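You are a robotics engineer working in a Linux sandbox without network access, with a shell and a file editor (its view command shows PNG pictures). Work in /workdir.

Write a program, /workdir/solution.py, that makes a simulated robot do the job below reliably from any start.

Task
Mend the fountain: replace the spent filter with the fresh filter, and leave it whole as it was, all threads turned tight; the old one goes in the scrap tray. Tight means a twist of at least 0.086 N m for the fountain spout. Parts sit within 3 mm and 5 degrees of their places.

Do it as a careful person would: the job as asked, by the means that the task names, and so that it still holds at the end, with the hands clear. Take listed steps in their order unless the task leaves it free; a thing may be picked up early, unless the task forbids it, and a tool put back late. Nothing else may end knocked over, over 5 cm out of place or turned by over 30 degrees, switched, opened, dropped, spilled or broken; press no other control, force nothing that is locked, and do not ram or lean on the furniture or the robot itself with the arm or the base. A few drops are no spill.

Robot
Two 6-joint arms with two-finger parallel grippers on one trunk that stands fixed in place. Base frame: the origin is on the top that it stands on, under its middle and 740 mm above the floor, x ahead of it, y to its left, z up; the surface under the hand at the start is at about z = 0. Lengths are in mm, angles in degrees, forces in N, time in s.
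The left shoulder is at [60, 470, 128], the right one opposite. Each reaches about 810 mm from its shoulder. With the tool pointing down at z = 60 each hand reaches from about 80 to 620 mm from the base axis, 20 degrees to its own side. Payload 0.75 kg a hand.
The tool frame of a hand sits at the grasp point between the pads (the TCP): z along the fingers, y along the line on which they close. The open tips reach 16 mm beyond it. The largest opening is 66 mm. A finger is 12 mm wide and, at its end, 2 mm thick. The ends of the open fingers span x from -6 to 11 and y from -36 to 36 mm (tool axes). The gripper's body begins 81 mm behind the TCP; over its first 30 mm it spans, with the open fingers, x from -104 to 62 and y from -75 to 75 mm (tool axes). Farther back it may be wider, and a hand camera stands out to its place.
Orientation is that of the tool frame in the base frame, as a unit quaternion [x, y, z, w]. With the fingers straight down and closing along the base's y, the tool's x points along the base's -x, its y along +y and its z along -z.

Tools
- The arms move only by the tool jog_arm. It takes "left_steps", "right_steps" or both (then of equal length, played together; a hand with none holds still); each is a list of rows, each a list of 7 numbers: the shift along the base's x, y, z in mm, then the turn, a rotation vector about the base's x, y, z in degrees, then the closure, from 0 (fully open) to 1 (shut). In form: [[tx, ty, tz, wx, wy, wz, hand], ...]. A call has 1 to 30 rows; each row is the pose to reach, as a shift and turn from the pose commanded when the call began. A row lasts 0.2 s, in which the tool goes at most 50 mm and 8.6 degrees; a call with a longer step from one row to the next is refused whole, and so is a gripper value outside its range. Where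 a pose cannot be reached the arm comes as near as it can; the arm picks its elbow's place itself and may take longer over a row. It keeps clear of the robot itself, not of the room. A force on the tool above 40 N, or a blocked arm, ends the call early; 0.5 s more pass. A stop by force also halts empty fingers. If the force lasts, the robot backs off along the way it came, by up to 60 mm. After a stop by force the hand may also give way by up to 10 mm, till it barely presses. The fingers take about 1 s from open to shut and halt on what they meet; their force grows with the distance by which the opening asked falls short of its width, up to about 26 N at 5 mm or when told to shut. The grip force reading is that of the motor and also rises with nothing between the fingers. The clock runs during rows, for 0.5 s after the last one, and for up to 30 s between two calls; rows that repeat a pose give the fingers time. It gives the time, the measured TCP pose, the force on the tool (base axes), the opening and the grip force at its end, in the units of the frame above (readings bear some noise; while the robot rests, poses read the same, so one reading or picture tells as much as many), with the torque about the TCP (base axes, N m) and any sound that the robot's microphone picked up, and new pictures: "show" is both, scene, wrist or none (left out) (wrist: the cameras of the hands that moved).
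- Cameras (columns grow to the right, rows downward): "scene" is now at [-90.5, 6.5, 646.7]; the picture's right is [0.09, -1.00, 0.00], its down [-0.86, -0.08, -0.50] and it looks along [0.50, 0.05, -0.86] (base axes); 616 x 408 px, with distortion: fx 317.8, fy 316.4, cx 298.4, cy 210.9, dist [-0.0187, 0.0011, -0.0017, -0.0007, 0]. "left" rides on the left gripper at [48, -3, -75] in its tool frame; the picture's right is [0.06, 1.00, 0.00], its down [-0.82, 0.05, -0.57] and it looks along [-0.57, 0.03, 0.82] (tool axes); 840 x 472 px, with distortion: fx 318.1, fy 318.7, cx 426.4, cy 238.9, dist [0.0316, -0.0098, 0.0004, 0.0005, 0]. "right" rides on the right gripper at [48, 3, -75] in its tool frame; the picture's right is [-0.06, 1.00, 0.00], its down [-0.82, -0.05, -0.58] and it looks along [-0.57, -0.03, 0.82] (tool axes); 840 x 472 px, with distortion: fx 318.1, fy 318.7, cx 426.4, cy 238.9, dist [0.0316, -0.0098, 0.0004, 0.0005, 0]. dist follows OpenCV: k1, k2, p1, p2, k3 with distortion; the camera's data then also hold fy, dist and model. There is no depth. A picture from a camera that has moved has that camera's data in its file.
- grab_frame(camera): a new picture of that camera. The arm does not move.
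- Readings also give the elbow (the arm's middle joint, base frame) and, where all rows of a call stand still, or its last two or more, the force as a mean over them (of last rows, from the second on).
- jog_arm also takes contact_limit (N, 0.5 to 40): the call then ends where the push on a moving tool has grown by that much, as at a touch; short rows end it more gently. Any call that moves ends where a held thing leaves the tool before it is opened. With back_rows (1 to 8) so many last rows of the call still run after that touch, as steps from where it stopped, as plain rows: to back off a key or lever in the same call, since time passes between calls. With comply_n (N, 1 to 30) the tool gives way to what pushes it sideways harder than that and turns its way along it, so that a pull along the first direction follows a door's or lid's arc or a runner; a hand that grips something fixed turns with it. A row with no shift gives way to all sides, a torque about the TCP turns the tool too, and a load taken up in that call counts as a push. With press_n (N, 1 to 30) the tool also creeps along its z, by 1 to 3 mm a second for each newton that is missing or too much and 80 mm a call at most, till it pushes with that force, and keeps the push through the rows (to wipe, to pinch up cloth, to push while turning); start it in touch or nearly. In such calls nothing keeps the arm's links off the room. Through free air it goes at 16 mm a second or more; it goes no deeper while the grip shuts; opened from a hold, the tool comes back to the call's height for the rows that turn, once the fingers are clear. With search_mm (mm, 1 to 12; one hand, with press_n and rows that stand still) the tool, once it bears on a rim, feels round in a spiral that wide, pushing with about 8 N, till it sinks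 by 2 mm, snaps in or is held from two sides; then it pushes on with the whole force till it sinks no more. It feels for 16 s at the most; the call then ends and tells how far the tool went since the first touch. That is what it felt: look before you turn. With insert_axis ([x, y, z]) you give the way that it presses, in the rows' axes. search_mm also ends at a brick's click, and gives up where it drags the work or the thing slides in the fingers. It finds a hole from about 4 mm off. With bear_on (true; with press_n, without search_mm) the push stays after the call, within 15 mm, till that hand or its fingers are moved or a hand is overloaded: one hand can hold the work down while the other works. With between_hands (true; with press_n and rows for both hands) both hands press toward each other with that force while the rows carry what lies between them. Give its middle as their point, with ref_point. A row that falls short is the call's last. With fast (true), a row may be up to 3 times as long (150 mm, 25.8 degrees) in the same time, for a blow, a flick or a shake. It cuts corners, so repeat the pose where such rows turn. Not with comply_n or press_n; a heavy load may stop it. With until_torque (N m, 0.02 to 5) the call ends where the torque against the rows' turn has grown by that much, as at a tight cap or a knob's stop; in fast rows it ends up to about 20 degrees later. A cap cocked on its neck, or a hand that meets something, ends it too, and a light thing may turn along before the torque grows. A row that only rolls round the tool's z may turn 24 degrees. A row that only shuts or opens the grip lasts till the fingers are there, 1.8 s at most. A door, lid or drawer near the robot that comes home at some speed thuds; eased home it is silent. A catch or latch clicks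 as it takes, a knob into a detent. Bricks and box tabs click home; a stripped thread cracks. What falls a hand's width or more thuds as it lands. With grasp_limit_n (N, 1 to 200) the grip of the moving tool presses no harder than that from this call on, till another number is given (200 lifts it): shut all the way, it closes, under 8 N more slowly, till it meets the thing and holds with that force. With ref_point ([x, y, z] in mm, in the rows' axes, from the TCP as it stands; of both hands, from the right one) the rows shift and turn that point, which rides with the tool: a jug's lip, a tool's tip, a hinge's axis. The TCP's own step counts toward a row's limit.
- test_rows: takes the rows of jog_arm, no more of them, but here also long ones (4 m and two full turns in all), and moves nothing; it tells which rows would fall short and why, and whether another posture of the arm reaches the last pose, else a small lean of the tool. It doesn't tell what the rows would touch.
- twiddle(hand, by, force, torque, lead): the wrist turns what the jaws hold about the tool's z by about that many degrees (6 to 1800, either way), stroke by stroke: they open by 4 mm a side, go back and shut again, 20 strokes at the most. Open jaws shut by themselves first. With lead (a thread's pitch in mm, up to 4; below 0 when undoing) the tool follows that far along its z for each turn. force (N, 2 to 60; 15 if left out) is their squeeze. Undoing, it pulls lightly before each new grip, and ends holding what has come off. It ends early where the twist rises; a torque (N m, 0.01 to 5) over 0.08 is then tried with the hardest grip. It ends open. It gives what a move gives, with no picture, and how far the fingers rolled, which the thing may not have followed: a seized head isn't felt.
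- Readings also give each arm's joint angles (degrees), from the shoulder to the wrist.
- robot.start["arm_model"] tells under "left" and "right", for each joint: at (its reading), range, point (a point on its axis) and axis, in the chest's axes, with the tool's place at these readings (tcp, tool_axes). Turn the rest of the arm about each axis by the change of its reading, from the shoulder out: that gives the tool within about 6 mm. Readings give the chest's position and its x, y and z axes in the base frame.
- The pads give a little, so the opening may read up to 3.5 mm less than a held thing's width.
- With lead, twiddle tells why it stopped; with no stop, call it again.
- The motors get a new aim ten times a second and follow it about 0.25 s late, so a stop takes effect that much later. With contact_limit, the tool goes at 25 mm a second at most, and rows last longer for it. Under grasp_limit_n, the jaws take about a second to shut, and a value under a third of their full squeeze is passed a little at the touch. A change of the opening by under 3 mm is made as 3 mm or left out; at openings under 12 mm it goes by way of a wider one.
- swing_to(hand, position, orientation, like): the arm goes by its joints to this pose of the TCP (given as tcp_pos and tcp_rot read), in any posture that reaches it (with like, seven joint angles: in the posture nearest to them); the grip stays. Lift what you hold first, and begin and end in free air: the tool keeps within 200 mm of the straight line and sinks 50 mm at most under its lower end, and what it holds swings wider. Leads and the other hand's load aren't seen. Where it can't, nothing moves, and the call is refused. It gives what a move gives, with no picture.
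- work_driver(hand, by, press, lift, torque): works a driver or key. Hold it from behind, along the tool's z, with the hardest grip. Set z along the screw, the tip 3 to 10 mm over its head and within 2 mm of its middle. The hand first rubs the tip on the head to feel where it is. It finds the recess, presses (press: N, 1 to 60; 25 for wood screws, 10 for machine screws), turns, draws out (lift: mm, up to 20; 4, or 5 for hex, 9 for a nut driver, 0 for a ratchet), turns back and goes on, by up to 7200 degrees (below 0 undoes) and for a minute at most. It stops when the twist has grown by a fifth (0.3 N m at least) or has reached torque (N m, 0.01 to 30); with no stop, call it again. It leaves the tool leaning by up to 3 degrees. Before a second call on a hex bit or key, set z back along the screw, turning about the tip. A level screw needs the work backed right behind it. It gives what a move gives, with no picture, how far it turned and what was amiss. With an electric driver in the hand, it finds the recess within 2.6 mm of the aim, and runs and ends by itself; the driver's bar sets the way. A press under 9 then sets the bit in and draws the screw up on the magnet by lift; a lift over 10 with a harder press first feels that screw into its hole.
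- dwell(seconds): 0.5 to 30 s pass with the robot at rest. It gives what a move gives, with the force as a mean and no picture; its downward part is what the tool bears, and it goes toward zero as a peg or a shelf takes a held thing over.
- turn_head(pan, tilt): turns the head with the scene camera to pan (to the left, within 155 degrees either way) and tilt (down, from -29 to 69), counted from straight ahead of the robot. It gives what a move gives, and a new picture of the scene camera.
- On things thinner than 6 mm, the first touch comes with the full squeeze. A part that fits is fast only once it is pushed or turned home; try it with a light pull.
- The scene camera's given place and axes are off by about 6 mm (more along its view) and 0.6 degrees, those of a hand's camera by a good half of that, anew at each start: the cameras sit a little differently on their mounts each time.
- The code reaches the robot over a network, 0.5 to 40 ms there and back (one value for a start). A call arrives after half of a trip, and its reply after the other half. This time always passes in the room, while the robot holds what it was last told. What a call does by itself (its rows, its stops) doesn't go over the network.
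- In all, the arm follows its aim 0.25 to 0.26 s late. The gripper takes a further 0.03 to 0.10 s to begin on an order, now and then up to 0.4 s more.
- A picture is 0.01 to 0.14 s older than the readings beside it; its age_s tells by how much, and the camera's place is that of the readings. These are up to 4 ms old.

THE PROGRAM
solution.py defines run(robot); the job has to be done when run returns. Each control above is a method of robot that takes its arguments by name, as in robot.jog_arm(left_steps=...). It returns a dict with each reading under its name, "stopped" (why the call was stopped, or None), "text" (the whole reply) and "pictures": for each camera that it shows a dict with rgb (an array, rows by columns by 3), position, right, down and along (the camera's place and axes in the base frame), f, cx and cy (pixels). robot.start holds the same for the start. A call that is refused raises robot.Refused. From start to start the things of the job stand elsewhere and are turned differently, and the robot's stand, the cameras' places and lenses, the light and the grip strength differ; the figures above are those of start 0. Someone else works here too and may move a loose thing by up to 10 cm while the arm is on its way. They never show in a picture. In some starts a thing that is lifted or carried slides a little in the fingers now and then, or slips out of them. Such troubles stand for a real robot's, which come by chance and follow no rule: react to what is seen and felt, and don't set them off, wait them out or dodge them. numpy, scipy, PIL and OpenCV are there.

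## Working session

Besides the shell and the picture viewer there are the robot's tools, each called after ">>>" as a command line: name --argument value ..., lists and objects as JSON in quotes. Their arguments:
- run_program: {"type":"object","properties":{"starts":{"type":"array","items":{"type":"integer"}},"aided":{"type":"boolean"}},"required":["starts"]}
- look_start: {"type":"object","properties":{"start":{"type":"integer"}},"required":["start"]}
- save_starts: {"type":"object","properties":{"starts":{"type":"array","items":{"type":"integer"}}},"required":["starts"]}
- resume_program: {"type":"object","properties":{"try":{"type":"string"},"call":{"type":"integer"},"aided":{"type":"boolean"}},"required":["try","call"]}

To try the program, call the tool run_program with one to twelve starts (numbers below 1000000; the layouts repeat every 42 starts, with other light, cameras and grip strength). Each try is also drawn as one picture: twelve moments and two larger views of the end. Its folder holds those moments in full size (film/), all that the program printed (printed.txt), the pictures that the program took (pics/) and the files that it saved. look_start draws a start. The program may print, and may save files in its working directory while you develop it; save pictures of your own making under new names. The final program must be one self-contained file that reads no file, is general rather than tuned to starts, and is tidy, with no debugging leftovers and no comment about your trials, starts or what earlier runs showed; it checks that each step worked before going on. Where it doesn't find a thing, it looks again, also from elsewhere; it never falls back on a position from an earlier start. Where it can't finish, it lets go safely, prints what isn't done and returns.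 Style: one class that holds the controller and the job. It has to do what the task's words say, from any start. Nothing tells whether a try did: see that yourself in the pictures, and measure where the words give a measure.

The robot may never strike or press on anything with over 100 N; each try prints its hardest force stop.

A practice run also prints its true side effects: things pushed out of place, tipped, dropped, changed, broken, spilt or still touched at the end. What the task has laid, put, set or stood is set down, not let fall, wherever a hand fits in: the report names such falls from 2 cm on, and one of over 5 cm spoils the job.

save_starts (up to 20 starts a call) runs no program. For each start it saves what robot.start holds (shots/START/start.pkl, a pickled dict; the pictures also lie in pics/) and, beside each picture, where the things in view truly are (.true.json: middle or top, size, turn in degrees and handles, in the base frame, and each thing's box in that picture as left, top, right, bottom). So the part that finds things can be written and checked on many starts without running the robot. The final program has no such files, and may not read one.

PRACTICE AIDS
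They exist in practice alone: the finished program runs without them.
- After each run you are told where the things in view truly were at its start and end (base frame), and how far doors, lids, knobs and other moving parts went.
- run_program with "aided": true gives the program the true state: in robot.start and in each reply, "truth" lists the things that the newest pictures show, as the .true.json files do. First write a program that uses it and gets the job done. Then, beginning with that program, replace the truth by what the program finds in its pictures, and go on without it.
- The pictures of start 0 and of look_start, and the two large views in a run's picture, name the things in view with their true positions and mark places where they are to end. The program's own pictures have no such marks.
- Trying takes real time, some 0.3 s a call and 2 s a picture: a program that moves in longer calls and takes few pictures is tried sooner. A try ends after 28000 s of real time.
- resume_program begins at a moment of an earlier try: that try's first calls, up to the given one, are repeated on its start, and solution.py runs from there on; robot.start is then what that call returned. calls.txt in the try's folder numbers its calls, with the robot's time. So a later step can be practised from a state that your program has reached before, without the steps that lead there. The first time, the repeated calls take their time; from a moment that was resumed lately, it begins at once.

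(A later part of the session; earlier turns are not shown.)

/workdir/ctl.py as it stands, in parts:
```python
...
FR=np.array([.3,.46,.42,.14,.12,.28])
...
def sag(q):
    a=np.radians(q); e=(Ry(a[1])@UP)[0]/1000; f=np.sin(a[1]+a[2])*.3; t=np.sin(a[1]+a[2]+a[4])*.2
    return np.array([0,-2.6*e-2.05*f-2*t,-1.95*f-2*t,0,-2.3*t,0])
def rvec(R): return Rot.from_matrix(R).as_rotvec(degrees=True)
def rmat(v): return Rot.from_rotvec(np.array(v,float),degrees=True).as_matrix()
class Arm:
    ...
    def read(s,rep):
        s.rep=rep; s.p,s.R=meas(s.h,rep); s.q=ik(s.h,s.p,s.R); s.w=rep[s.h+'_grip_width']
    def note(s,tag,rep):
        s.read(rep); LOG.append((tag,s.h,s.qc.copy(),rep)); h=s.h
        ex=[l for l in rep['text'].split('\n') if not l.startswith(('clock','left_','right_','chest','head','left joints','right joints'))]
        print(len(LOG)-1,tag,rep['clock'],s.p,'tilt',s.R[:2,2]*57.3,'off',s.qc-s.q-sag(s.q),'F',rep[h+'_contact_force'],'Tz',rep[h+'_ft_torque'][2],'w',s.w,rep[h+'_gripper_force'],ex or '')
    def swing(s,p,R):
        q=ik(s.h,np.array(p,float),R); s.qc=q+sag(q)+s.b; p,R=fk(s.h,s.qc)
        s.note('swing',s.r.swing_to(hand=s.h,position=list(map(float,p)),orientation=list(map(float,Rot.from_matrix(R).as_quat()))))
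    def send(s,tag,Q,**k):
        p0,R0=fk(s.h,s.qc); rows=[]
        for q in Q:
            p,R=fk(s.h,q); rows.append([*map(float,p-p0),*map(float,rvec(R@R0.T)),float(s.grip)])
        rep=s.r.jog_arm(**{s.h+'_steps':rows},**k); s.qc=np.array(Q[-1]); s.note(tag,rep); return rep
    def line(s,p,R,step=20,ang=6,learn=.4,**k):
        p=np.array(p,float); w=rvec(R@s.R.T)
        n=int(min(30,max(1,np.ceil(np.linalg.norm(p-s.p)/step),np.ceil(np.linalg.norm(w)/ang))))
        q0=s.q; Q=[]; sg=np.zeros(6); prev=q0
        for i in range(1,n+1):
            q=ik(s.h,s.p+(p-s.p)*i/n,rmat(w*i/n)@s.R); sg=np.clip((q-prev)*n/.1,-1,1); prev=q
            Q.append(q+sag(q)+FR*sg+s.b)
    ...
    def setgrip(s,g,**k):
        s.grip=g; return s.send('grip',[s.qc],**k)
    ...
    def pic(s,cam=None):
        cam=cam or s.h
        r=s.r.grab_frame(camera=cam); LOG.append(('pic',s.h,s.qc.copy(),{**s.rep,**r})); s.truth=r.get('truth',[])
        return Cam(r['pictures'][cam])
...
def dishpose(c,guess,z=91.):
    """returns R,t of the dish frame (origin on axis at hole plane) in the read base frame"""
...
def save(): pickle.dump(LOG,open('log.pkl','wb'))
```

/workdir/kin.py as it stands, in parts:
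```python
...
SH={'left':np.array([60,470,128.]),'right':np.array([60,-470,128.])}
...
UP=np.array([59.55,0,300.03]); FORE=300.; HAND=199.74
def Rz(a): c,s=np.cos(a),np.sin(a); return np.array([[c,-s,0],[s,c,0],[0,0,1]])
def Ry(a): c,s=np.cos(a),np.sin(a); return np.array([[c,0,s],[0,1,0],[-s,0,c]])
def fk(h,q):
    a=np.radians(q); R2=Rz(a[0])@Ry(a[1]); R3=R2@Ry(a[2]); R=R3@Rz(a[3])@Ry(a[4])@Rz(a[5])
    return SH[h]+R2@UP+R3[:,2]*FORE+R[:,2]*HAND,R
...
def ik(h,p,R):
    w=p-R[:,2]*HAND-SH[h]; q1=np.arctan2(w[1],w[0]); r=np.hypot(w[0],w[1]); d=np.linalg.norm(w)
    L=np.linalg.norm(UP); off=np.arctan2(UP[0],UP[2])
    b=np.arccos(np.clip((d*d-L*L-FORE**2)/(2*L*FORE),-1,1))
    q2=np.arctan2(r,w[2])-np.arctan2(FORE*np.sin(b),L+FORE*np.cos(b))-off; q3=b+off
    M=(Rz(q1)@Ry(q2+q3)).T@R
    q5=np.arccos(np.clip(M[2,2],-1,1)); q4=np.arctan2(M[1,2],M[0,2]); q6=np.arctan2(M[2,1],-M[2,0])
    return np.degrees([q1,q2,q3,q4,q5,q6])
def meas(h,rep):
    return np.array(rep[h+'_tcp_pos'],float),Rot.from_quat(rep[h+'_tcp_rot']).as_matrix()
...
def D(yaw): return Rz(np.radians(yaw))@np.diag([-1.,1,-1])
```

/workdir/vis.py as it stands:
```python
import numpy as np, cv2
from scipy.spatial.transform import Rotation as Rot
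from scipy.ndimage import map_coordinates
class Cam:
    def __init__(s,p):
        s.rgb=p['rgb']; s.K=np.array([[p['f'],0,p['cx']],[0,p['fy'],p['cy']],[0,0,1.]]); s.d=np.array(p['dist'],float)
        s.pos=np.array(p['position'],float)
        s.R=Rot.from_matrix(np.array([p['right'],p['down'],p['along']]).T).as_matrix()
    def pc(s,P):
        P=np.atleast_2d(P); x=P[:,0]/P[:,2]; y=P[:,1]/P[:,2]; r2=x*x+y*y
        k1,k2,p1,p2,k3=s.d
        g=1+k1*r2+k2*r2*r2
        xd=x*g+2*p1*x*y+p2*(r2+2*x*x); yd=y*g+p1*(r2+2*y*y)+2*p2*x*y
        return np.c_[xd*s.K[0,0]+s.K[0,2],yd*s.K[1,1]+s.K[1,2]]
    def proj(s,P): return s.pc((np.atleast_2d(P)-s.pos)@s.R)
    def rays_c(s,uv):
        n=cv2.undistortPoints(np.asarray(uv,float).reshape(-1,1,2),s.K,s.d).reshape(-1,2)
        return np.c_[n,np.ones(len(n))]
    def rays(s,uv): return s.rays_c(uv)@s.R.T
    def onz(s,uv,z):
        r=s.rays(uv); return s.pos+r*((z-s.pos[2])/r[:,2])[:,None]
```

```bash
cd /workdir; cat $(ls -d runs/*|tail -1)/printed.txt | cut -c1-190 | head -120
```

```text
0 swing 1.9 [ 253.4 -167.4  229. ] tilt [-0.32 -0.49] off [-0.16 -0.84  0.82 -0.01 -0.56 -0.33] F [3.4, 7.5, 3.3] Tz -0.11 w 66.0 0.0 
1 line 3.3 [ 253.2 -150.7  171.1] tilt [ 0.23 19.55] off [-0.32 -0.26  0.43  0.41 -0.2  -0.36] F [4.3, 6.2, 0.1] Tz -0.02 w 66.0 0.1 
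      err [ 0.2 -0.7  1.1] [-0.05 -0.25  0.04]
2 swing 5.6 [254.4  29.2 213.6] tilt [ 0.09 -0.33] off [-0.33  0.8  -0.61  0.05  0.15  0.28] F [-4.2, 11.1, -3.2] Tz 0.06 w 66.0 0.0 
     T fountain basin [253.0, 26.0, 61.0] -81.0 0 [0.0, 123.0] [200.0, 200.0, 122.0]
     T fountain spout [253.0, 26.0, 128.0] -81.0 0 [112.0, 144.0] [46.0, 46.0, 32.0]
   dish [262.5   13.01  88.24] [-3.86  0.77 57.16] 15 0.0697476093630178 in tool [-3.44 15.53 80.57] [ -3.02  -2.29 -57.17]
4 line 6.8 [257.9  15.2 170.6] tilt [ 4.16 -0.9 ] off [-0.34  0.83  0.29 -0.09 -0.12 -0.17] F [0.5, -0.8, 2.2] Tz -0.08 w 66.0 0.1 
      err [0.79 1.11 2.55] [-0.14 -0.3   0.16]
5 line 7.5 [257.2  14.3 169.3] tilt [ 3.82 -0.99] off [-0.21  0.81 -0.56 -0.11  0.08  0.3 ] F [-2.7, 6.7, -2.5] Tz 0.08 w 66.0 0.0 
      err [0.09 0.21 1.25] [-0.23  0.03  0.04]
     T fountain basin [253.0, 26.0, 61.0] -81.0 0 [0.0, 123.0] [200.0, 200.0, 122.0]
     T fountain spout [253.0, 26.0, 128.0] -81.0 0 [112.0, 144.0] [46.0, 46.0, 32.0]
   dish [259.94  13.56  88.86] [-3.87  0.87 57.16] 14 0.06790232100157342 in tool [-2.03 -1.82 35.45] [ -0.1    0.08 -57.3 ]
7 line 8.5 [257.6  15.5 134.2] tilt [ 4.04 -0.93] off [-0.32  0.99 -0.08 -0.05  0.16 -0.24] F [1.2, 0.1, 3.0] Tz -0.04 w 66.0 0.0 
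      err [0.7  1.26 0.45] [-0.06 -0.18  0.05]
8 line 9.2 [256.7  14.9 133.3] tilt [ 3.63 -0.69] off [-0.36  0.75 -0.66 -0.08  0.03  0.01] F [-3.3, 9.7, -2.0] Tz 0.06 w 66.0 0.1 
      err [-0.2   0.66 -0.45] [0.18 0.24 0.05]
     T fountain basin [253.0, 26.0, 61.0] -81.0 0 [0.0, 123.0] [200.0, 200.0, 122.0]
     T fountain spout [253.0, 26.0, 128.0] -81.0 0 [112.0, 144.0] [46.0, 46.0, 32.0]
   dish [257.56  14.21  88.46] [-3.72  0.78 57.17] 12 0.0825095780532271 in tool [-1.82 -0.97 -0.19] [ -0.04  -0.13 -57.3 ]
10 grip 11.0 [254.4  15.9 133.2] tilt [ 3.39 -0.28] off [-0.18  0.78 -0.73 -0.02 -0.41 -0.08] F [-3.4, 9.2, 0.4] Tz -0.05 w 41.5 18.7 
11 roll 13.9 [244.4   5.8 134.4] tilt [ 3.34 -1.53] off [ 1.14  0.43  0.11  0.44  0.22 -0.46] F [-5.3, 6.0, 0.3] Tz -0.11 w 41.5 17.2 
     T fountain basin [252.0, 16.0, 63.0] -71.0 1 [-1.0, 127.0] [200.0, 200.0, 122.0]
     T fountain spout [252.0, 17.0, 131.0] 96.0 1 [114.0, 147.0] [46.0, 46.0, 32.0]
14 grip 14.9 [254.2  10.1 134.2] tilt [ 3.44 -1.34] off [-0.05  0.42  0.08  0.33  0.17 -0.22] F [-0.5, 1.4, -0.1] Tz 0.01 w 66.0 0.1 
15 back 17.3 [255.3  10.5 133.8] tilt [ 3.77 -1.24] off [-0.04  0.42 -0.02 -0.03  0.29  0.31] F [1.3, -3.6, 1.6] Tz 0.07 w 66.0 0.0 
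     T fountain basin [252.0, 15.0, 61.0] -71.0 0 [0.0, 123.0] [200.0, 200.0, 122.0]
     T fountain spout [252.0, 15.0, 129.0] 100.0 0 [113.0, 145.0] [46.0, 46.0, 32.0]
   dish [255.34   3.38  88.65] [-3.72  0.77 57.17] 13 0.04049786472387026 in tool [-5.77  4.19  0.2 ] [ -0.19   0.44 -57.3 ]
17 line 18.1 [250.5   3.5 134.5] tilt [ 3.79 -0.89] off [-0.16  0.97 -0.8   0.07  0.24 -0.33] F [-3.6, 9.5, -2.4] Tz -0.08 w 66.0 0.1 
      err [-1.92 -0.48  0.95] [-0.1  -0.08 -0.32]
18 line 18.8 [250.9   2.7 133.7] tilt [ 3.79 -0.89] off [ 0.52  0.83 -0.64 -0.14  0.24 -0.19] F [-4.6, 10.4, -2.5] Tz -0.03 w 66.0 0.0 
      err [-1.52 -1.28  0.15] [-0.11 -0.08 -0.21]
19 line 19.5 [252.5   4.3 134. ] tilt [ 3.51 -0.71] off [ 0.3   0.2   0.22  0.06 -0.03  0.12] F [-0.6, -0.9, 0.4] Tz 0.05 w 66.0 0.0 
      err [0.08 0.32 0.45] [0.04 0.2  0.16]
     T fountain basin [252.0, 15.0, 61.0] -71.0 0 [0.0, 123.0] [200.0, 200.0, 122.0]
     T fountain spout [252.0, 15.0, 129.0] 100.0 0 [113.0, 145.0] [46.0, 46.0, 32.0]
   dish [255.7    3.14  88.7 ] [-3.76  0.78 57.17] 13 0.04176232942550035 in tool [-0.08  0.58  0.42] [ -0.18  -0.18 -57.3 ]
21 grip 21.3 [252.1   6.6 133.5] tilt [ 3.37 -0.16] off [ 0.27  0.26  0.03 -0.   -0.48  0.09] F [0.9, -4.0, 5.5] Tz 0.05 w 41.7 18.3 
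22 roll 24.2 [243.8   0.7 134.3] tilt [ 3.04 -1.23] off [ 1.13  0.4  -0.04  0.66  0.31 -0.52] F [-1.8, -2.1, 1.9] Tz -0.11 w 41.7 17.9 
     T fountain basin [251.0, 12.0, 61.0] -69.0 0 [0.0, 123.0] [200.0, 200.0, 122.0]
     T fountain spout [251.0, 12.0, 130.0] -82.0 0 [114.0, 146.0] [46.0, 46.0, 32.0]
25 grip 25.4 [252.9   4.4 134.3] tilt [ 3.68 -0.91] off [ 0.28  0.39 -0.04 -0.04  0.29  0.02] F [0.7, -3.8, 2.1] Tz -0.09 w 65.6 0.0 
26 back 27.7 [253.    5.1 134. ] tilt [ 3.55 -0.8 ] off [ 0.21  0.4  -0.12  0.05  0.2   0.88] F [0.0, 1.7, 0.1] Tz 0.09 w 65.6 0.0 
     T fountain basin [251.0, 12.0, 61.0] -69.0 0 [0.0, 123.0] [200.0, 200.0, 122.0]
     T fountain spout [251.0, 12.0, 130.0] -82.0 0 [114.0, 146.0] [46.0, 46.0, 32.0]
   dish [254.83   0.87  88.5 ] [-3.77  0.8  57.17] 13 0.062305200710928474 in tool [-2.85  2.48  0.58] [ -0.19  -0.12 -57.3 ]
28 line 28.5 [253.6   1.9 133.7] tilt [ 3.71 -1.02] off [-0.5   0.93 -0.73  0.28  0.34  0.08] F [-3.4, 10.1, -2.1] Tz 0.05 w 65.6 0.0 
      err [1.73 0.4  0.3 ] [-0.22  0.06  0.04]
29 line 29.3 [252.5   1.  133.2] tilt [ 3.74 -0.66] off [-0.39  0.57 -0.24  0.18 -0.09 -0.35] F [-3.0, 11.3, -2.8] Tz -0.08 w 65.6 0.0 
      err [ 0.63 -0.5  -0.2 ] [0.14 0.03 0.05]
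30 line 30.0 [252.3   1.2 132.5] tilt [ 3.71 -0.54] off [-0.2  -0.49  0.72 -0.   -0.47  0.05] F [3.6, -8.7, 1.5] Tz -0.04 w 65.6 0.1 
      err [ 0.43 -0.3  -0.9 ] [0.25 0.07 0.17]
     T fountain basin [251.0, 12.0, 61.0] -69.0 0 [0.0, 123.0] [200.0, 200.0, 122.0]
     T fountain spout [251.0, 12.0, 130.0] -82.0 0 [114.0, 146.0] [46.0, 46.0, 32.0]
   dish [254.64   0.94  88.55] [-3.75  0.78 57.17] 13 0.045751299551583496 in tool [-0.3  -0.57 -0.99] [  0.08  -0.23 -57.3 ]
32 grip 31.6 [250.9   3.4 131.3] tilt [ 3.59 -0.1 ] off [-0.13 -0.29  0.16 -0.05 -0.57  0.03] F [0.5, -2.5, 0.5] Tz -0.03 w 40.5 18.2 
33 roll 34.5 [246.5   0.2 131.5] tilt [ 3.53 -0.86] off [ 0.35 -0.06 -0.17  0.25  0.22 -0.58] F [0.4, -4.2, -1.5] Tz -0.05 w 40.5 17.3 
     T fountain basin [253.0, 11.0, 61.0] -70.0 0 [0.0, 123.0] [200.0, 200.0, 122.0]
     T fountain spout [253.0, 11.0, 131.0] 97.0 0 [115.0, 147.0] [46.0, 46.0, 32.0]
36 grip 35.7 [247.3   1.8 132.2] tilt [ 3.31 -0.43] off [ 0.18 -0.16  0.12  0.31 -0.47 -0.17] F [-2.1, 5.9, -3.3] Tz -0.05 w 66.0 0.1 
37 back 38.0 [248.8   1.2 132.6] tilt [ 3.76 -0.76] off [ 0.16 -0.02 -0.04  0.    0.04  0.44] F [-1.3, 2.4, -2.3] Tz 0.04 w 66.0 0.1 
     T fountain basin [253.0, 11.0, 61.0] -70.0 0 [0.0, 123.0] [200.0, 200.0, 122.0]
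     T fountain spout [253.0, 11.0, 131.0] 97.0 0 [115.0, 147.0] [46.0, 46.0, 32.0]
   dish [256.46  -0.18  89.02] [-3.7   0.74 57.18] 12 0.04798398793655033 in tool [ 3.76  3.14 -1.  ] [  0.04   0.06 -57.3 ]
39 line 38.8 [252.3  -0.3 135.2] tilt [ 3.85 -1.11] off [ 0.39  0.94 -0.62 -0.08  0.34  0.12] F [-4.7, 9.8, -1.9] Tz 0.08 w 66.0 0.1 
      err [-1.25 -0.69  1.28] [-0.36 -0.16 -0.32]
40 line 39.5 [253.8   0.7 134.1] tilt [ 3.62 -0.68] off [ 0.23  0.74 -0.4   0.07  0.   -0.26] F [-4.8, 10.5, -3.0] Tz -0.09 w 66.0 0.1 
      err [0.25 0.31 0.18] [0.04 0.08 0.16]
     T fountain basin [253.0, 11.0, 61.0] -70.0 0 [0.0, 123.0] [200.0, 200.0, 122.0]
     T fountain spout [253.0, 11.0, 131.0] 97.0 0 [115.0, 147.0] [46.0, 46.0, 32.0]
   dish [256.56  -0.1   88.62] [-3.75  0.81 57.17] 13 0.052549154134306185 in tool [-0.28  0.02  0.57] [ -0.05  -0.18 -57.3 ]
42 grip 41.1 [253.1   2.  133.9] tilt [ 3.39 -0.26] off [ 0.23  0.69 -0.35  0.13 -0.48 -0.07] F [-3.0, 9.0, 1.0] Tz -0.12 w 41.0 17.5 
43 roll 44.0 [243.7  -7.3 133.8] tilt [ 3.26 -1.65] off [ 1.36  0.46  0.04  0.7   0.59 -0.6 ] F [-2.9, -0.6, 0.1] Tz -0.08 w 41.0 17.7 
     T fountain basin [251.0, 4.0, 62.0] -64.0 0 [0.0, 123.0] [200.0, 200.0, 122.0]
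     T fountain spout [250.0, 4.0, 132.0] -85.0 0 [116.0, 148.0] [46.0, 46.0, 32.0]
46 grip 45.2 [255.6  -0.6 133.9] tilt [ 3.76 -0.76] off [ 0.13  0.41  0.12 -0.03 -0.06 -0.25] F [-2.5, 6.0, -0.8] Tz -0.07 w 66.0 0.0 
47 back 47.5 [255.7  -1.  133.1] tilt [ 3.8  -0.84] off [ 0.14  0.37  0.04 -0.04  0.16  0.72] F [2.3, -6.1, 1.4] Tz 0.08 w 66.0 0.0 
     T fountain basin [251.0, 3.0, 61.0] -64.0 0 [0.0, 123.0] [200.0, 200.0, 122.0]
     T fountain spout [251.0, 3.0, 132.0] -84.0 0 [116.0, 148.0] [46.0, 46.0, 32.0]
   dish [254.34  -7.73  88.19] [-3.72  0.73 57.17] 12 0.0669675480640814 in tool [-6.85  3.05 -0.18] [  0.01   0.14 -57.3 ]
49 line 48.4 [251.1  -6.8 133.2] tilt [ 3.84 -0.63] off [-0.25  0.82 -0.54 -0.13  0.05  0.24] F [-3.0, 10.8, -1.8] Tz 0.03 w 66.0 0.1 
      err [-0.32  0.36  0.11] [ 0.1  -0.13 -0.09]
     T fountain basin [251.0, 3.0, 61.0] -64.0 0 [0.0, 123.0] [200.0, 200.0, 122.0]
     T fountain spout [251.0, 3.0, 132.0] -84.0 0 [116.0, 148.0] [46.0, 46.0, 32.0]
   dish [254.29  -8.03  88.75] [-3.75  0.84 57.17] 11 0.06709989682867691 in tool [-0.05  0.64 -0.42] [  0.18  -0.13 -57.3 ]
51 grip 50.2 [249.8  -6.  133.2] tilt [ 3.48 -0.15] off [-0.22  0.62 -0.19  0.05 -0.69  0.02] F [-0.5, 2.0, 4.3] Tz -0.03 w 40.5 17.8 
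52 roll 53.1 [243.8 -11.4 133.3] tilt [ 3.34 -1.05] off [ 0.46  0.57 -0.08  0.47  0.02 -0.63] F [-2.1, -0.3, 1.5] Tz -0.08 w 40.1 16.9 
     T fountain basin [249.0, -1.0, 61.0] -61.0 0 [0.0, 123.0] [200.0, 200.0, 122.0]
     T fountain spout [249.0, -1.0, 133.0] 94.0 0 [117.0, 149.0] [46.0, 46.0, 32.0]
55 grip 54.3 [246.  -10.8 133.6] tilt [ 3.87 -0.77] off [ 0.43  0.47  0.14 -0.13 -0.17  0.11] F [-2.6, 5.8, -0.7] Tz -0.09 w 66.0 0.0 
56 back 56.6 [247.7 -10.3 133.4] tilt [ 3.9  -0.86] off [ 0.23  0.51  0.02 -0.12  0.01  0.61] F [-2.4, 2.2, 0.2] Tz 0.1 w 66.0 0.1 
     T fountain basin [249.0, -1.0, 61.0] -61.0 0 [0.0, 123.0] [200.0, 200.0, 122.0]
     T fountain spout [249.0, -1.0, 133.0] 95.0 0 [117.0, 149.0] [46.0, 46.0, 32.0]
   dish [252.81 -12.44  88.81] [-3.77  0.82 57.17] 11 0.061735959065634616 in tool [ 1.14  2.39 -0.14] [  0.1   0.1 -57.3]
58 line 57.4 [250.2 -12.  133.9] tilt [ 3.71 -1.03] off [ 0.22  0.86 -0.57 -0.02  0.27 -0.17] F [-4.2, 11.2, -2.2] Tz 0.05 w 66.0 0.0 
      err [ 0.34 -0.2   0.19] [-0.2   0.05 -0.21]
     T fountain basin [249.0, -1.0, 61.0] -61.0 0 [0.0, 123.0] [200.0, 200.0, 122.0]
     T fountain spout [249.0, -1.0, 133.0] 95.0 0 [117.0, 149.0] [46.0, 46.0, 32.0]
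   dish [253.13 -12.57  88.6 ] [-3.79  0.88 57.17] 11 0.061197261017580724 in tool [-0.   -0.14  0.4 ] [ -0.15   0.09 -57.3 ]
60 grip 59.0 [250.3 -12.  134.1] tilt [ 3.59 -0.58] off [ 0.23  0.46  0.15 -0.06 -0.53 -0.08] F [-2.3, 5.1, 2.7] Tz 0.07 w 40.1 18.2 
61 roll 61.9 [242.3 -18.8 133.3] tilt [ 3.48 -1.59] off [ 1.15  0.33  0.22  0.35  0.42 -0.44] F [-3.8, 4.4, 0.0] Tz -0.12 w 40.1 18.1 
     T fountain basin [249.0, -8.0, 62.0] -55.0 0 [0.0, 124.0] [200.0, 200.0, 122.0]
     T fountain spout [249.0, -8.0, 135.0] -86.0 1 [118.0, 151.0] [46.0, 46.0, 32.0]
64 grip 63.1 [251.3 -14.9 132.7] tilt [ 3.69 -1.38] off [ 0.16  0.37  0.05  0.12  0.48 -0.13] F [1.4, -5.2, 2.0] Tz -0.07 w 66.0 0.1 
65 back 65.4 [251.7 -13.1 133.3] tilt [ 3.69 -0.89] off [ 0.12  0.35  0.18 -0.04 -0.11  0.54] F [-1.8, 3.6, 0.0] Tz 0.1 w 66.0 0.0 
     T fountain basin [249.0, -9.0, 61.0] -55.0 0 [0.0, 123.0] [200.0, 200.0, 122.0]
     T fountain spout [249.0, -9.0, 134.0] -85.0 0 [118.0, 150.0] [46.0, 46.0, 32.0]
   dish [252.52 -20.35  88.33] [-3.71  0.86 57.17] 13 0.07397689575776883 in tool [-5.16  4.59  0.03] [ -0.04   0.02 -57.3 ]
67 line 66.3 [248.8 -19.8 132.8] tilt [ 3.79 -0.89] off [-0.22  0.9  -0.75  0.03  0.35  0.05] F [-3.7, 12.0, -2.7] Tz -0.05 w 66.0 0.2 
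      err [-0.8  -0.12 -0.43] [-0.02 -0.09 -0.2 ]
68 line 67.0 [249.7 -20.  133. ] tilt [ 3.54 -0.82] off [ 0.26  0.63 -0.36  0.06  0.05 -0.19] F [-2.9, 11.7, -1.7] Tz -0.07 w 66.0 0.1 
      err [ 0.1  -0.32 -0.23] [0.02 0.17 0.27]
     T fountain basin [249.0, -9.0, 61.0] -55.0 0 [0.0, 123.0] [200.0, 200.0, 122.0]
     T fountain spout [249.0, -9.0, 134.0] -85.0 0 [118.0, 150.0] [46.0, 46.0, 32.0]
   dish [252.28 -20.48  88.27] [-3.7   0.85 57.17] 13 0.06026755904101836 in tool [-0.18 -0.32 -0.19] [ -0.12  -0.11 -57.3 ]
70 grip 68.8 [249.8 -19.2 133.2] tilt [ 3.59 -0.57] off [ 0.27  0.61 -0.3  -0.08 -0.21 -0.18] F [-4.9, 8.1, 0.7] Tz -0.11 w 40.0 17.8 
71 roll 71.8 [244.9 -19.8 133.2] tilt [ 3.09 -0.49] off [ 0.63  0.68 -0.4   0.36 -0.45 -0.79] F [-1.1, -0.8, 5.7] Tz -0.05 w 39.8 17.4 
     T fountain basin [249.0, -9.0, 62.0] -55.0 1 [0.0, 124.0] [200.0, 200.0, 122.0]
```

```bash
cd /workdir
sed -i 's/^LOG=\[\]/LOG=[]; VERB=[1]/; s/        print(len(LOG)-1,tag/        if VERB[0] or ex: print(len(LOG)-1,tag/; s/        print(.      err.,s.p-p,rvec(s.R@R.T))/        if VERB[0]>1: print("      err",s.p-p,rvec(s.R@R.T))/' ctl.py
cat > solution.py <<'EOF'
import sys; sys.path.insert(0,'/workdir')
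from ctl import *
VERB[0]=0
def run(robot):
    A={h:Arm(robot,h) for h in('left','right')}
    c=np.array([t for t in robot.start['truth'] if 'dish' in t['name']][0]['centre'])
    rng=np.random.default_rng(int(c[0]))
    try:
        for h,sg in(('left',1),('right',-1)): A[h].swing([280,400*sg,280],D(0))
        for h,sg in(('left',1),('right',-1)):
            a=A[h]; az=np.degrees(np.arctan2(c[1]-SH[h][1],c[0]-60))
            a.swing([c[0],c[1],200],D(az)); 
            def roll(yaw):
                while abs((yaw-np.degrees(np.arctan2(-a.R[1,0],-a.R[0,0]))+180)%360-180)>3:
                    q=a.qc.copy(); d=np.clip((az-yaw)-q[5],-150,150); a.send('roll',[q+[0,0,0,0,0,d*i/10] for i in range(1,11)])
            for d in(0,-60,-120,-60,0,60,120,0):
                q=a.qc.copy(); e=d-q[5]; a.send('roll',[q+[0,0,0,0,0,e*i/8] for i in range(1,9)]+[q+[0,0,0,0,0,e]]*2); a.pic()
            for g in(.3,.5,1,0):
                a.setgrip(g); a.pic()
            for i in range(22):
                dy=rng.uniform(-75,75); back=rng.uniform(0,170); z=rng.uniform(165,240)
                if back>150: z=rng.uniform(70,200)
                if i<4: back=0; z=[165,230,180,210][i]
                u=Rz(np.radians(az+dy))[:,0]; p=np.r_[c[:2]-u[:2]*back,z]
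                R=rmat(np.r_[rng.normal(0,4,2),0])@D(az+dy)
                if np.linalg.norm(p-R[:,2]*HAND-SH[h])>595 or p[0]>370 or p[0]<140: continue
                if a.p[2]<160: a.line(np.r_[a.p[:2],180],a.R)
                if z<160: a.line(np.r_[p[:2],180],R,step=30,ang=8)
                a.line(p,R,step=30,ang=8); a.send('hold',[a.qc]); a.pic()
            a.line(np.r_[a.p[:2],210],a.R)
            a.swing([280,400*sg,280],D(0))
    finally: save()
EOF
```

```text
(no output)
```

>>> run_program --starts '[0,6,9,40]' --aided true

```text
start 0: the program crashed; ended at 32 s after 31 calls; force stops 0; side effects: none; picture: runs/011_start0/film.png
truly, at the start (base frame, mm): fountain basin middle [253.0, 26.0, 61.0], turned -81.0 degrees; fresh filter middle [285.0, -296.0, 15.0], turned -64.0 degrees; drinking dish middle [253.0, 26.0, 97.0], turned -81.0 degrees; fountain spout middle [253.0, 26.0, 128.0], turned -81.0 degrees; scrap top [271.0, 380.0, 4.0], turned -100.0 degrees; scrap tray middle [271.0, 380.0, 18.0], turned -100.0 degrees; leaflet middle [527.0, -119.0, 133.0], turned -90.0 degrees
truly, at the end (base frame, mm): fountain basin middle [253.0, 26.0, 61.0], turned -81.0 degrees; fresh filter middle [285.0, -296.0, 15.0], turned -64.0 degrees; drinking dish middle [253.0, 26.0, 97.0], turned -81.0 degrees; fountain spout middle [253.0, 26.0, 128.0], turned -81.0 degrees; scrap top [271.0, 380.0, 4.0], turned -100.0 degrees; leaflet middle [527.0, -119.0, 133.0], turned -90.0 degrees; scrap tray middle [271.0, 380.0, 18.0], turned -100.0 degrees
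Traceback (most recent call last):
  File "solution.py", line 29, in run
    a.line(p,R,step=30,ang=8); a.send('hold',[a.qc]); a.pic()
    ~~~~~~^^^^^^^^^^^^^^^^^^^
  File "/workdir/ctl.py", line 37, in line
    rep=s.send('line',Q,**k)
  File "/workdir/ctl.py", line 29, in send
    rep=s.r.jog_arm(**{s.h+'_steps':rows},**k); s.qc=np.array(Q[-1]); s.note(tag,rep); return rep
Refused: row 1 steps farther than a row can; nothing moved

start 6: the program crashed; ended at 36 s after 34 calls; force stops 0; side effects: none; picture: runs/011_start6/film.png
truly, at the start (base frame, mm): fountain basin middle [257.0, 3.0, 61.0], turned -35.0 degrees; fresh filter middle [349.0, -249.0, 15.0], turned 150.0 degrees; drinking dish middle [257.0, 3.0, 97.0], turned -35.0 degrees; fountain spout middle [257.0, 3.0, 128.0], turned -35.0 degrees; scrap top [333.0, 262.0, 4.0], turned -128.0 degrees; scrap tray middle [333.0, 262.0, 18.0], turned -128.0 degrees; leaflet middle [559.0, -75.0, 133.0], turned -88.0 degrees
truly, at the end (base frame, mm): fountain basin middle [257.0, 3.0, 61.0], turned -35.0 degrees; fresh filter middle [349.0, -249.0, 15.0], turned 150.0 degrees; drinking dish middle [257.0, 3.0, 97.0], turned -35.0 degrees; fountain spout middle [257.0, 3.0, 128.0], turned -35.0 degrees; scrap top [333.0, 262.0, 4.0], turned -128.0 degrees; leaflet middle [559.0, -75.0, 133.0], turned -88.0 degrees; scrap tray middle [333.0, 262.0, 18.0], turned -128.0 degrees
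Traceback (most recent call last):
  File "solution.py", line 29, in run
    a.line(p,R,step=30,ang=8); a.send('hold',[a.qc]); a.pic()
    ~~~~~~^^^^^^^^^^^^^^^^^^^
  File "/workdir/ctl.py", line 37, in line
    rep=s.send('line',Q,**k)
  File "/workdir/ctl.py", line 29, in send
    rep=s.r.jog_arm(**{s.h+'_steps':rows},**k); s.qc=np.array(Q[-1]); s.note(tag,rep); return rep
Refused: row 1 steps farther than a row can; nothing moved

start 9: the program crashed; ended at 37 s after 37 calls; force stops 0; side effects: none; picture: runs/011_start9/film.png
truly, at the start (base frame, mm): fountain basin middle [265.0, 23.0, 61.0], turned -44.0 degrees; fresh filter middle [313.0, -262.0, 15.0], turned 160.0 degrees; drinking dish middle [265.0, 23.0, 97.0], turned -44.0 degrees; fountain spout middle [265.0, 23.0, 128.0], turned -44.0 degrees; scrap top [354.0, 273.0, 4.0], turned -110.0 degrees; scrap tray middle [354.0, 273.0, 18.0], turned -110.0 degrees; leaflet middle [556.0, 6.0, 133.0], turned -89.0 degrees
truly, at the end (base frame, mm): fountain basin middle [265.0, 23.0, 61.0], turned -44.0 degrees; fresh filter middle [313.0, -262.0, 15.0], turned 160.0 degrees; drinking dish middle [265.0, 23.0, 97.0], turned -44.0 degrees; fountain spout middle [265.0, 23.0, 128.0], turned -44.0 degrees; scrap top [354.0, 273.0, 4.0], turned -110.0 degrees; leaflet middle [556.0, 6.0, 133.0], turned -89.0 degrees; scrap tray middle [354.0, 273.0, 18.0], turned -110.0 degrees
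Traceback (most recent call last):
  File "solution.py", line 29, in run
    a.line(p,R,step=30,ang=8); a.send('hold',[a.qc]); a.pic()
    ~~~~~~^^^^^^^^^^^^^^^^^^^
  File "/workdir/ctl.py", line 37, in line
    rep=s.send('line',Q,**k)
  File "/workdir/ctl.py", line 29, in send
    rep=s.r.jog_arm(**{s.h+'_steps':rows},**k); s.qc=np.array(Q[-1]); s.note(tag,rep); return rep
Refused: row 1 steps farther than a row can; nothing moved

start 40: the program crashed; ended at 40 s after 40 calls; force stops 0; side effects: none; picture: runs/011_start40/film.png
truly, at the start (base frame, mm): fountain basin middle [232.0, 0.0, 61.0], turned -107.0 degrees; fresh filter middle [255.0, -215.0, 15.0], turned 83.0 degrees; drinking dish middle [232.0, 0.0, 97.0], turned -107.0 degrees; fountain spout middle [232.0, 0.0, 128.0], turned -107.0 degrees; scrap top [185.0, 305.0, 4.0], turned -63.0 degrees; leaflet middle [490.0, 53.0, 133.0], turned -89.0 degrees; scrap tray middle [185.0, 305.0, 18.0], turned -63.0 degrees
truly, at the end (base frame, mm): fountain basin middle [232.0, 0.0, 61.0], turned -107.0 degrees; fresh filter middle [255.0, -215.0, 15.0], turned 83.0 degrees; drinking dish middle [232.0, 0.0, 97.0], turned -107.0 degrees; fountain spout middle [232.0, 0.0, 128.0], turned -107.0 degrees; scrap top [185.0, 305.0, 4.0], turned -63.0 degrees; leaflet middle [490.0, 53.0, 133.0], turned -89.0 degrees; scrap tray middle [185.0, 305.0, 18.0], turned -63.0 degrees
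Traceback (most recent call last):
  File "solution.py", line 29, in run
    a.line(p,R,step=30,ang=8); a.send('hold',[a.qc]); a.pic()
    ~~~~~~^^^^^^^^^^^^^^^^^^^
  File "/workdir/ctl.py", line 37, in line
    rep=s.send('line',Q,**k)
  File "/workdir/ctl.py", line 29, in send
    rep=s.r.jog_arm(**{s.h+'_steps':rows},**k); s.qc=np.array(Q[-1]); s.note(tag,rep); return rep
Refused: row 1 steps farther than a row can; nothing moved
```

```bash
cd /workdir; python3 - <<'EOF'
s=open('ctl.py').read()
s=s.replace("""        p0,R0=fk(s.h,s.qc); rows=[]
        for q in Q:
""","""        p0,R0=fk(s.h,s.qc); rows=[]
        if tag!='roll' and tag!='back':
            Q2=[];prev=s.qc
            for q in Q:
                (pa,Ra),(pb,Rb)=fk(s.h,prev),fk(s.h,q); m=int(max(1,np.ceil(np.linalg.norm(pa-pb)/48),np.ceil(np.linalg.norm(rvec(Ra@Rb.T))/8.3)))
                Q2+=[prev+(q-prev)*(i+1)/m for i in range(m)]; prev=q
            Q=Q2
            if len(Q)>30: s.send(tag,Q[:25],**k); return s.send(tag,Q[25:],**k)
        for q in Q:
""")
open('ctl.py','w').write(s)
EOF
```

```text
(no output)
```

>>> run_program --starts '[0,6,9,40]' --aided true

```text
start 0: the program ran to its end; ended at 184 s after 181 calls; force stops 0; side effects: none; picture: runs/012_start0/film.png
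truly, at the start (base frame, mm): fountain basin middle [253.0, 26.0, 61.0], turned -81.0 degrees; fresh filter middle [285.0, -296.0, 15.0], turned -64.0 degrees; drinking dish middle [253.0, 26.0, 97.0], turned -81.0 degrees; fountain spout middle [253.0, 26.0, 128.0], turned -81.0 degrees; scrap top [271.0, 380.0, 4.0], turned -100.0 degrees; scrap tray middle [271.0, 380.0, 18.0], turned -100.0 degrees; leaflet middle [527.0, -119.0, 133.0], turned -90.0 degrees
truly, at the end (base frame, mm): fountain basin middle [253.0, 26.0, 61.0], turned -81.0 degrees; fresh filter middle [285.0, -296.0, 15.0], turned -64.0 degrees; drinking dish middle [253.0, 26.0, 97.0], turned -81.0 degrees; fountain spout middle [253.0, 26.0, 128.0], turned -81.0 degrees; scrap top [271.0, 380.0, 4.0], turned -100.0 degrees; scrap tray middle [271.0, 380.0, 18.0], turned -100.0 degrees; leaflet middle [527.0, -119.0, 133.0], turned -90.0 degrees

start 6: the program ran to its end; ended at 160 s after 173 calls; force stops 0; side effects: none; picture: runs/012_start6/film.png
truly, at the start (base frame, mm): fountain basin middle [257.0, 3.0, 61.0], turned -35.0 degrees; fresh filter middle [349.0, -249.0, 15.0], turned 150.0 degrees; drinking dish middle [257.0, 3.0, 97.0], turned -35.0 degrees; fountain spout middle [257.0, 3.0, 128.0], turned -35.0 degrees; scrap top [333.0, 262.0, 4.0], turned -128.0 degrees; scrap tray middle [333.0, 262.0, 18.0], turned -128.0 degrees; leaflet middle [559.0, -75.0, 133.0], turned -88.0 degrees
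truly, at the end (base frame, mm): fountain basin middle [257.0, 3.0, 61.0], turned -35.0 degrees; fresh filter middle [349.0, -249.0, 15.0], turned 150.0 degrees; drinking dish middle [257.0, 3.0, 97.0], turned -35.0 degrees; fountain spout middle [257.0, 3.0, 128.0], turned -35.0 degrees; scrap top [333.0, 262.0, 4.0], turned -128.0 degrees; scrap tray middle [333.0, 262.0, 18.0], turned -128.0 degrees

start 9: the program ran to its end; ended at 155 s after 160 calls; force stops 0; side effects: none; picture: runs/012_start9/film.png
truly, at the start (base frame, mm): fountain basin middle [265.0, 23.0, 61.0], turned -44.0 degrees; fresh filter middle [313.0, -262.0, 15.0], turned 160.0 degrees; drinking dish middle [265.0, 23.0, 97.0], turned -44.0 degrees; fountain spout middle [265.0, 23.0, 128.0], turned -44.0 degrees; scrap top [354.0, 273.0, 4.0], turned -110.0 degrees; scrap tray middle [354.0, 273.0, 18.0], turned -110.0 degrees; leaflet middle [556.0, 6.0, 133.0], turned -89.0 degrees
truly, at the end (base frame, mm): fountain basin middle [265.0, 23.0, 61.0], turned -44.0 degrees; fresh filter middle [313.0, -262.0, 15.0], turned 160.0 degrees; drinking dish middle [265.0, 23.0, 97.0], turned -44.0 degrees; fountain spout middle [265.0, 23.0, 128.0], turned -44.0 degrees; scrap top [354.0, 273.0, 4.0], turned -110.0 degrees; scrap tray middle [354.0, 273.0, 18.0], turned -110.0 degrees

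start 40: the program ran to its end; ended at 170 s after 170 calls; force stops 0; side effects: none; picture: runs/012_start40/film.png
truly, at the start (base frame, mm): fountain basin middle [232.0, 0.0, 61.0], turned -107.0 degrees; fresh filter middle [255.0, -215.0, 15.0], turned 83.0 degrees; drinking dish middle [232.0, 0.0, 97.0], turned -107.0 degrees; fountain spout middle [232.0, 0.0, 128.0], turned -107.0 degrees; scrap top [185.0, 305.0, 4.0], turned -63.0 degrees; leaflet middle [490.0, 53.0, 133.0], turned -89.0 degrees; scrap tray middle [185.0, 305.0, 18.0], turned -63.0 degrees
truly, at the end (base frame, mm): fountain basin middle [232.0, 0.0, 61.0], turned -107.0 degrees; fresh filter middle [255.0, -215.0, 15.0], turned 83.0 degrees; drinking dish middle [232.0, 0.0, 97.0], turned -107.0 degrees; fountain spout middle [232.0, 0.0, 128.0], turned -107.0 degrees; scrap top [185.0, 305.0, 4.0], turned -63.0 degrees; scrap tray middle [185.0, 305.0, 18.0], turned -63.0 degrees; leaflet middle [490.0, 53.0, 133.0], turned -89.0 degrees
```

```bash
cd /workdir; cat > cal1.py <<'EOF'
from ctl import *
import json,glob
X={'left':[],'right':[]}
for s in range(46):
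    d=pickle.load(open(f'shots/{s}/start.pkl','rb'))
    for h in X:
        c=Cam(d['pictures'][h]); p,R=meas(h,d); X[h].append(np.r_[R.T@(c.pos-p),rvec(R.T@c.R)])
for h in X: print(h,np.round(np.mean(X[h],0),3).tolist(),np.std(X[h],0))
out={}
for s in(0,6,9,40):
    L=pickle.load(open(f'runs/012_start{s}/log.pkl','rb'))
    T=[t for t in json.load(open(f'shots/{s}/pics/000_scene.true.json'))['things'] if 'dish' in t['name']][0]
    O=[]
    for i,(tag,h,qc,rep) in enumerate(L):
        if tag!='pic': continue
        c=Cam(rep['pictures'][h])
        try: Rd,t,n,e=dishpose(c,np.array(T['centre']))
        except Exception as ex: print('fail',s,i); continue
        if n<8 or e>.2: print('weak',s,i,n,e); continue
        O.append((h,qc,{k:v for k,v in rep.items() if k!='pictures'},c.pos,c.R,Rd,t,n,e))
    out[s]=(T,O)
pickle.dump(out,open('tmp/cal.pkl','wb'))
EOF
python3 cal1.py
```

```text
left [47.983, -2.833, -74.452, -28.077, -26.444, 83.608] [0.83 0.94 0.19 0.08 0.07 0.07]
right [48.003, 2.829, -74.936, -26.884, -28.515, 90.228] [0.52 0.54 0.21 0.07 0.07 0.08]
weak 0 35 15 0.2826953794318034
weak 0 50 4 0.09215935449325004
weak 0 73 5 0.12717038562314611
weak 0 127 18 0.23250349084693317
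weak 0 157 18 0.2380215956373547
weak 0 166 16 0.20798383001152435
weak 0 175 4 1.02332641330343
weak 6 14 15 0.218124651362262
weak 6 26 16 0.20957004588117475
weak 6 35 15 0.24319392215946228
weak 6 44 21 0.23539003524087465
weak 6 104 15 0.2426838900087198
weak 9 26 16 0.2217791394113703
weak 9 41 16 0.20236060433680925
fail 9 81
```

```bash
cd /workdir; cat > cal2.py <<'EOF'
from ctl import *
out=pickle.load(open('tmp/cal.pkl','rb'))
np.set_printoptions(suppress=True,linewidth=220,precision=2)
def lev(q):
    a=np.radians(q); e=(Ry(a[1])@UP)[0]/1000; f=np.sin(a[1]+a[2])*.3; t=np.sin(a[1]+a[2]+a[4])*.2
    return e,f,t
for s in range(8):
    d=pickle.load(open(f'shots/{s}/start.pkl','rb'))
    print([ (meas(h,d)[1].T@(Cam(d['pictures'][h]).pos-meas(h,d)[0])) for h in('left','right')])
for s,(T,O) in out.items():
  for h in('left','right'):
    o=[x for x in O if x[0]==h]
    Xs=np.array([np.r_[meas(h,x[2])[1].T@(x[3]-meas(h,x[2])[0]),rvec(meas(h,x[2])[1].T@x[4])] for x in o]); X=Xs.mean(0); XR=rmat(X[3:])
    data=[]
    for _,qc,rep,cp,cR,Rd,t,n,e in o:
        R=cR@XR.T; p=meas(h,rep)[0]; q=ik(h,p,R)
        data.append((q,qc,cR.T@(t-cp),cR.T@Rd))
    C=np.array(T['centre']);C[2]=91
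    def res(x,mode):
        r=[]
        for q,qc,tc,Rc in data:
            e,f,t=lev(q); off=np.clip((qc-q-sag(q))/FR,-1,1)
            dq=x[:6]+np.array([0,x[12]*(1.3*e+f+t),x[13]*(f+t),0,x[14]*t,0])*(mode>0)+x[15:21]*off*(mode>1)
            p,R=fk(h,q+dq); Rk=R@rmat(x[9:12])@XR; pk=p+R@(X[:3]+x[6:9])
            t_=pk+Rk@tc; Rd=Rk@Rc
            ph=np.degrees(np.arctan2(Rd[1,0],Rd[0,0]))-T['yaw']; ph=(ph+7.5)%15-7.5
            r.append(np.r_[t_+Rd[:,2]*45-[0,0,45]-C-x[21:24],Rd[:2,2]*57.3*2,(ph-x[24])*2])
        return np.r_[np.ravel(r),x[:6]/20,x[6:9]/30,x[9:12]/3,x[12:15]/30,x[15:21]/10,x[21:25]]
    for mode in(0,1,2):
        S=least_squares(res,np.zeros(25),args=(mode,),loss='soft_l1',f_scale=.5); x=S.x
        r=S.fun[:6*len(data)].reshape(-1,6)
        print(s,h,mode,'rms',r.std(0),'dq',x[:6],'cam',x[6:12],'flex',x[12:15] if mode else '',x[15:21] if mode>1 else '')
EOF
python3 cal2.py
```

```text
[array([ 48.24,  -4.2 , -74.59]), array([ 48.39,   1.98, -74.96])]
[array([ 46.83,  -2.94, -74.51]), array([ 47.28,   2.57, -75.1 ])]
[array([ 47.38,  -4.09, -74.5 ]), array([ 47.78,   2.18, -74.89])]
[array([ 47.82,  -4.09, -74.31]), array([ 47.93,   2.13, -74.97])]
[array([ 49.08,  -3.3 , -74.58]), array([ 48.43,   2.42, -75.08])]
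[array([ 47.82,  -4.19, -74.51]), array([ 47.84,   2.48, -75.19])]
[array([ 48.57,  -3.5 , -74.29]), array([ 48.33,   2.38, -74.97])]
[array([ 47.73,  -4.  , -74.32]), array([ 47.64,   1.98, -75.07])]
0 left 0 rms [0.22 0.15 0.28 0.11 0.14 0.08] dq [ 1.93 -0.37  0.07 -2.85  2.25 -0.83] cam [-2.91 -1.36  0.12  0.21 -0.17 -0.01] flex  
0 left 1 rms [0.22 0.15 0.27 0.1  0.14 0.08] dq [ 1.93 -0.23  0.09 -2.85  2.25 -0.83] cam [-2.86 -1.36  0.02  0.21 -0.18 -0.01] flex [-0.21 -0.18  0.24] 
0 left 2 rms [0.2  0.16 0.26 0.1  0.14 0.08] dq [ 1.93 -0.24  0.22 -2.85  2.23 -0.86] cam [-2.85 -1.37 -0.04  0.21 -0.19 -0.01] flex [-0.2  -0.48  0.58] [ 0.01 -0.01 -0.01  0.    0.   -0.  ]
0 right 0 rms [0.11 0.11 0.18 0.17 0.09 0.06] dq [ 2.7   0.03  0.19 -4.14 -3.9  -2.6 ] cam [ 1.59  2.85 -4.84  0.06  0.12 -0.08] flex  
0 right 1 rms [0.13 0.11 0.17 0.17 0.1  0.06] dq [ 2.7  -0.17  0.52 -4.14 -3.88 -2.6 ] cam [ 1.57  2.85 -4.35  0.06  0.13 -0.08] flex [ 0.18 -0.91  1.83] 
0 right 2 rms [0.13 0.11 0.16 0.17 0.1  0.07] dq [ 2.7  -0.21  0.58 -4.15 -3.87 -2.59] cam [ 1.57  2.84 -4.27  0.06  0.13 -0.08] flex [ 0.22 -1.07  1.98] [ 0.01 -0.01 -0.01 -0.01 -0.    0.  ]
6 left 0 rms [0.1  0.13 0.15 0.12 0.11 0.04] dq [-0.11 -0.19  0.01 -2.27 -2.03  3.72] cam [ 6.27  2.   -4.53  0.01  0.15  0.06] flex  
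6 left 1 rms [0.15 0.17 0.12 0.14 0.14 0.04] dq [-0.04 -0.84  0.54 -2.26 -1.86  3.69] cam [ 6.25  2.03 -2.56  0.02  0.16  0.06] flex [ 0.62 -1.31  4.01] 
6 left 2 rms [0.16 0.16 0.1  0.14 0.15 0.05] dq [-0.02 -0.91  0.51 -2.26 -1.81  3.68] cam [ 6.22  2.03 -2.05  0.02  0.17  0.06] flex [ 0.6  -1.13  4.21] [ 0.01  0.02  0.01 -0.    0.01 -0.01]
6 right 0 rms [0.15 0.13 0.15 0.1  0.09 0.09] dq [-0.26 -0.26 -0.12  3.44 -1.67  3.25] cam [0.43 1.52 1.95 0.2  0.05 0.06] flex  
6 right 1 rms [0.18 0.16 0.14 0.1  0.09 0.09] dq [-0.29 -0.52  0.29  3.44 -1.6   3.26] cam [0.44 1.52 2.75 0.2  0.06 0.06] flex [ 0.23 -1.17  2.19] 
6 right 2 rms [0.16 0.18 0.09 0.11 0.1  0.09] dq [-0.3  -0.58  0.46  3.42 -1.57  3.27] cam [0.43 1.53 3.12 0.19 0.06 0.06] flex [ 0.22 -1.62  2.67] [0.02 0.01 0.   0.01 0.   0.  ]
9 left 0 rms [0.15 0.12 0.21 0.13 0.13 0.06] dq [-0.85  0.37 -0.09  2.38 -0.1   0.81] cam [ 3.16  2.23 -6.07 -0.14  0.14 -0.  ] flex  
9 left 1 rms [0.17 0.13 0.18 0.12 0.13 0.06] dq [-0.87  0.73 -0.46  2.38 -0.08  0.8 ] cam [ 3.2   2.24 -6.29 -0.13  0.12 -0.  ] flex [-0.46  0.84 -0.55] 
9 left 2 rms [0.17 0.13 0.18 0.12 0.13 0.06] dq [-0.87  0.74 -0.47  2.38 -0.07  0.8 ] cam [ 3.21  2.25 -6.26 -0.13  0.12 -0.  ] flex [-0.48  0.82 -0.38] [-0.    0.    0.01 -0.    0.    0.  ]
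9 right 0 rms [0.17 0.12 0.17 0.14 0.11 0.11] dq [ 0.65  0.35 -0.38 -2.13  0.34 -1.83] cam [  1.73  -1.74 -10.03   0.16   0.16  -0.03] flex  
9 right 1 rms [0.19 0.12 0.15 0.13 0.12 0.11] dq [ 0.66  0.61 -0.76 -2.13  0.35 -1.81] cam [  1.77  -1.75 -10.32   0.16   0.14  -0.02] flex [-0.27  0.92  1.36] 
9 right 2 rms [0.19 0.11 0.15 0.13 0.12 0.11] dq [ 0.67  0.65 -0.77 -2.14  0.32 -1.8 ] cam [  1.78  -1.73 -10.6    0.16   0.15  -0.02] flex [-0.28  0.94  0.67] [-0.    0.    0.01  0.02  0.    0.02]
40 left 0 rms [0.19 0.13 0.28 0.12 0.13 0.09] dq [ 1.1  -0.38 -0.13 -1.73  1.19 -2.72] cam [-1.46  2.69 -0.36 -0.15 -0.01 -0.08] flex  
40 left 1 rms [0.19 0.12 0.26 0.12 0.12 0.09] dq [ 1.1  -0.26  0.3  -1.74  1.17 -2.7 ] cam [-1.4   2.68 -0.59 -0.16 -0.03 -0.08] flex [-0.18 -1.44  1.01] 
40 left 2 rms [0.18 0.12 0.26 0.12 0.12 0.09] dq [ 1.1  -0.24  0.29 -1.74  1.15 -2.7 ] cam [-1.41  2.68 -0.69 -0.16 -0.03 -0.08] flex [-0.2  -1.35  0.81] [ 0.01  0.   -0.    0.01 -0.   -0.01]
40 right 0 rms [0.11 0.1  0.1  0.11 0.09 0.05] dq [ 0.27  0.07  0.11 -0.47 -0.4  -1.99] cam [ 0.23 -3.3   1.45 -0.13  0.12 -0.02] flex  
40 right 1 rms [0.11 0.1  0.1  0.11 0.08 0.05] dq [ 0.27  0.01  0.1  -0.47 -0.4  -1.98] cam [ 0.21 -3.3   1.54 -0.13  0.13 -0.02] flex [0.08 0.08 0.2 ] 
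40 right 2 rms [0.1  0.1  0.09 0.11 0.08 0.05] dq [ 0.27  0.01  0.09 -0.47 -0.39 -1.97] cam [ 0.22 -3.3   1.56 -0.13  0.13 -0.02] flex [0.08 0.05 0.11] [-0.    0.    0.01  0.   -0.   -0.  ]
```

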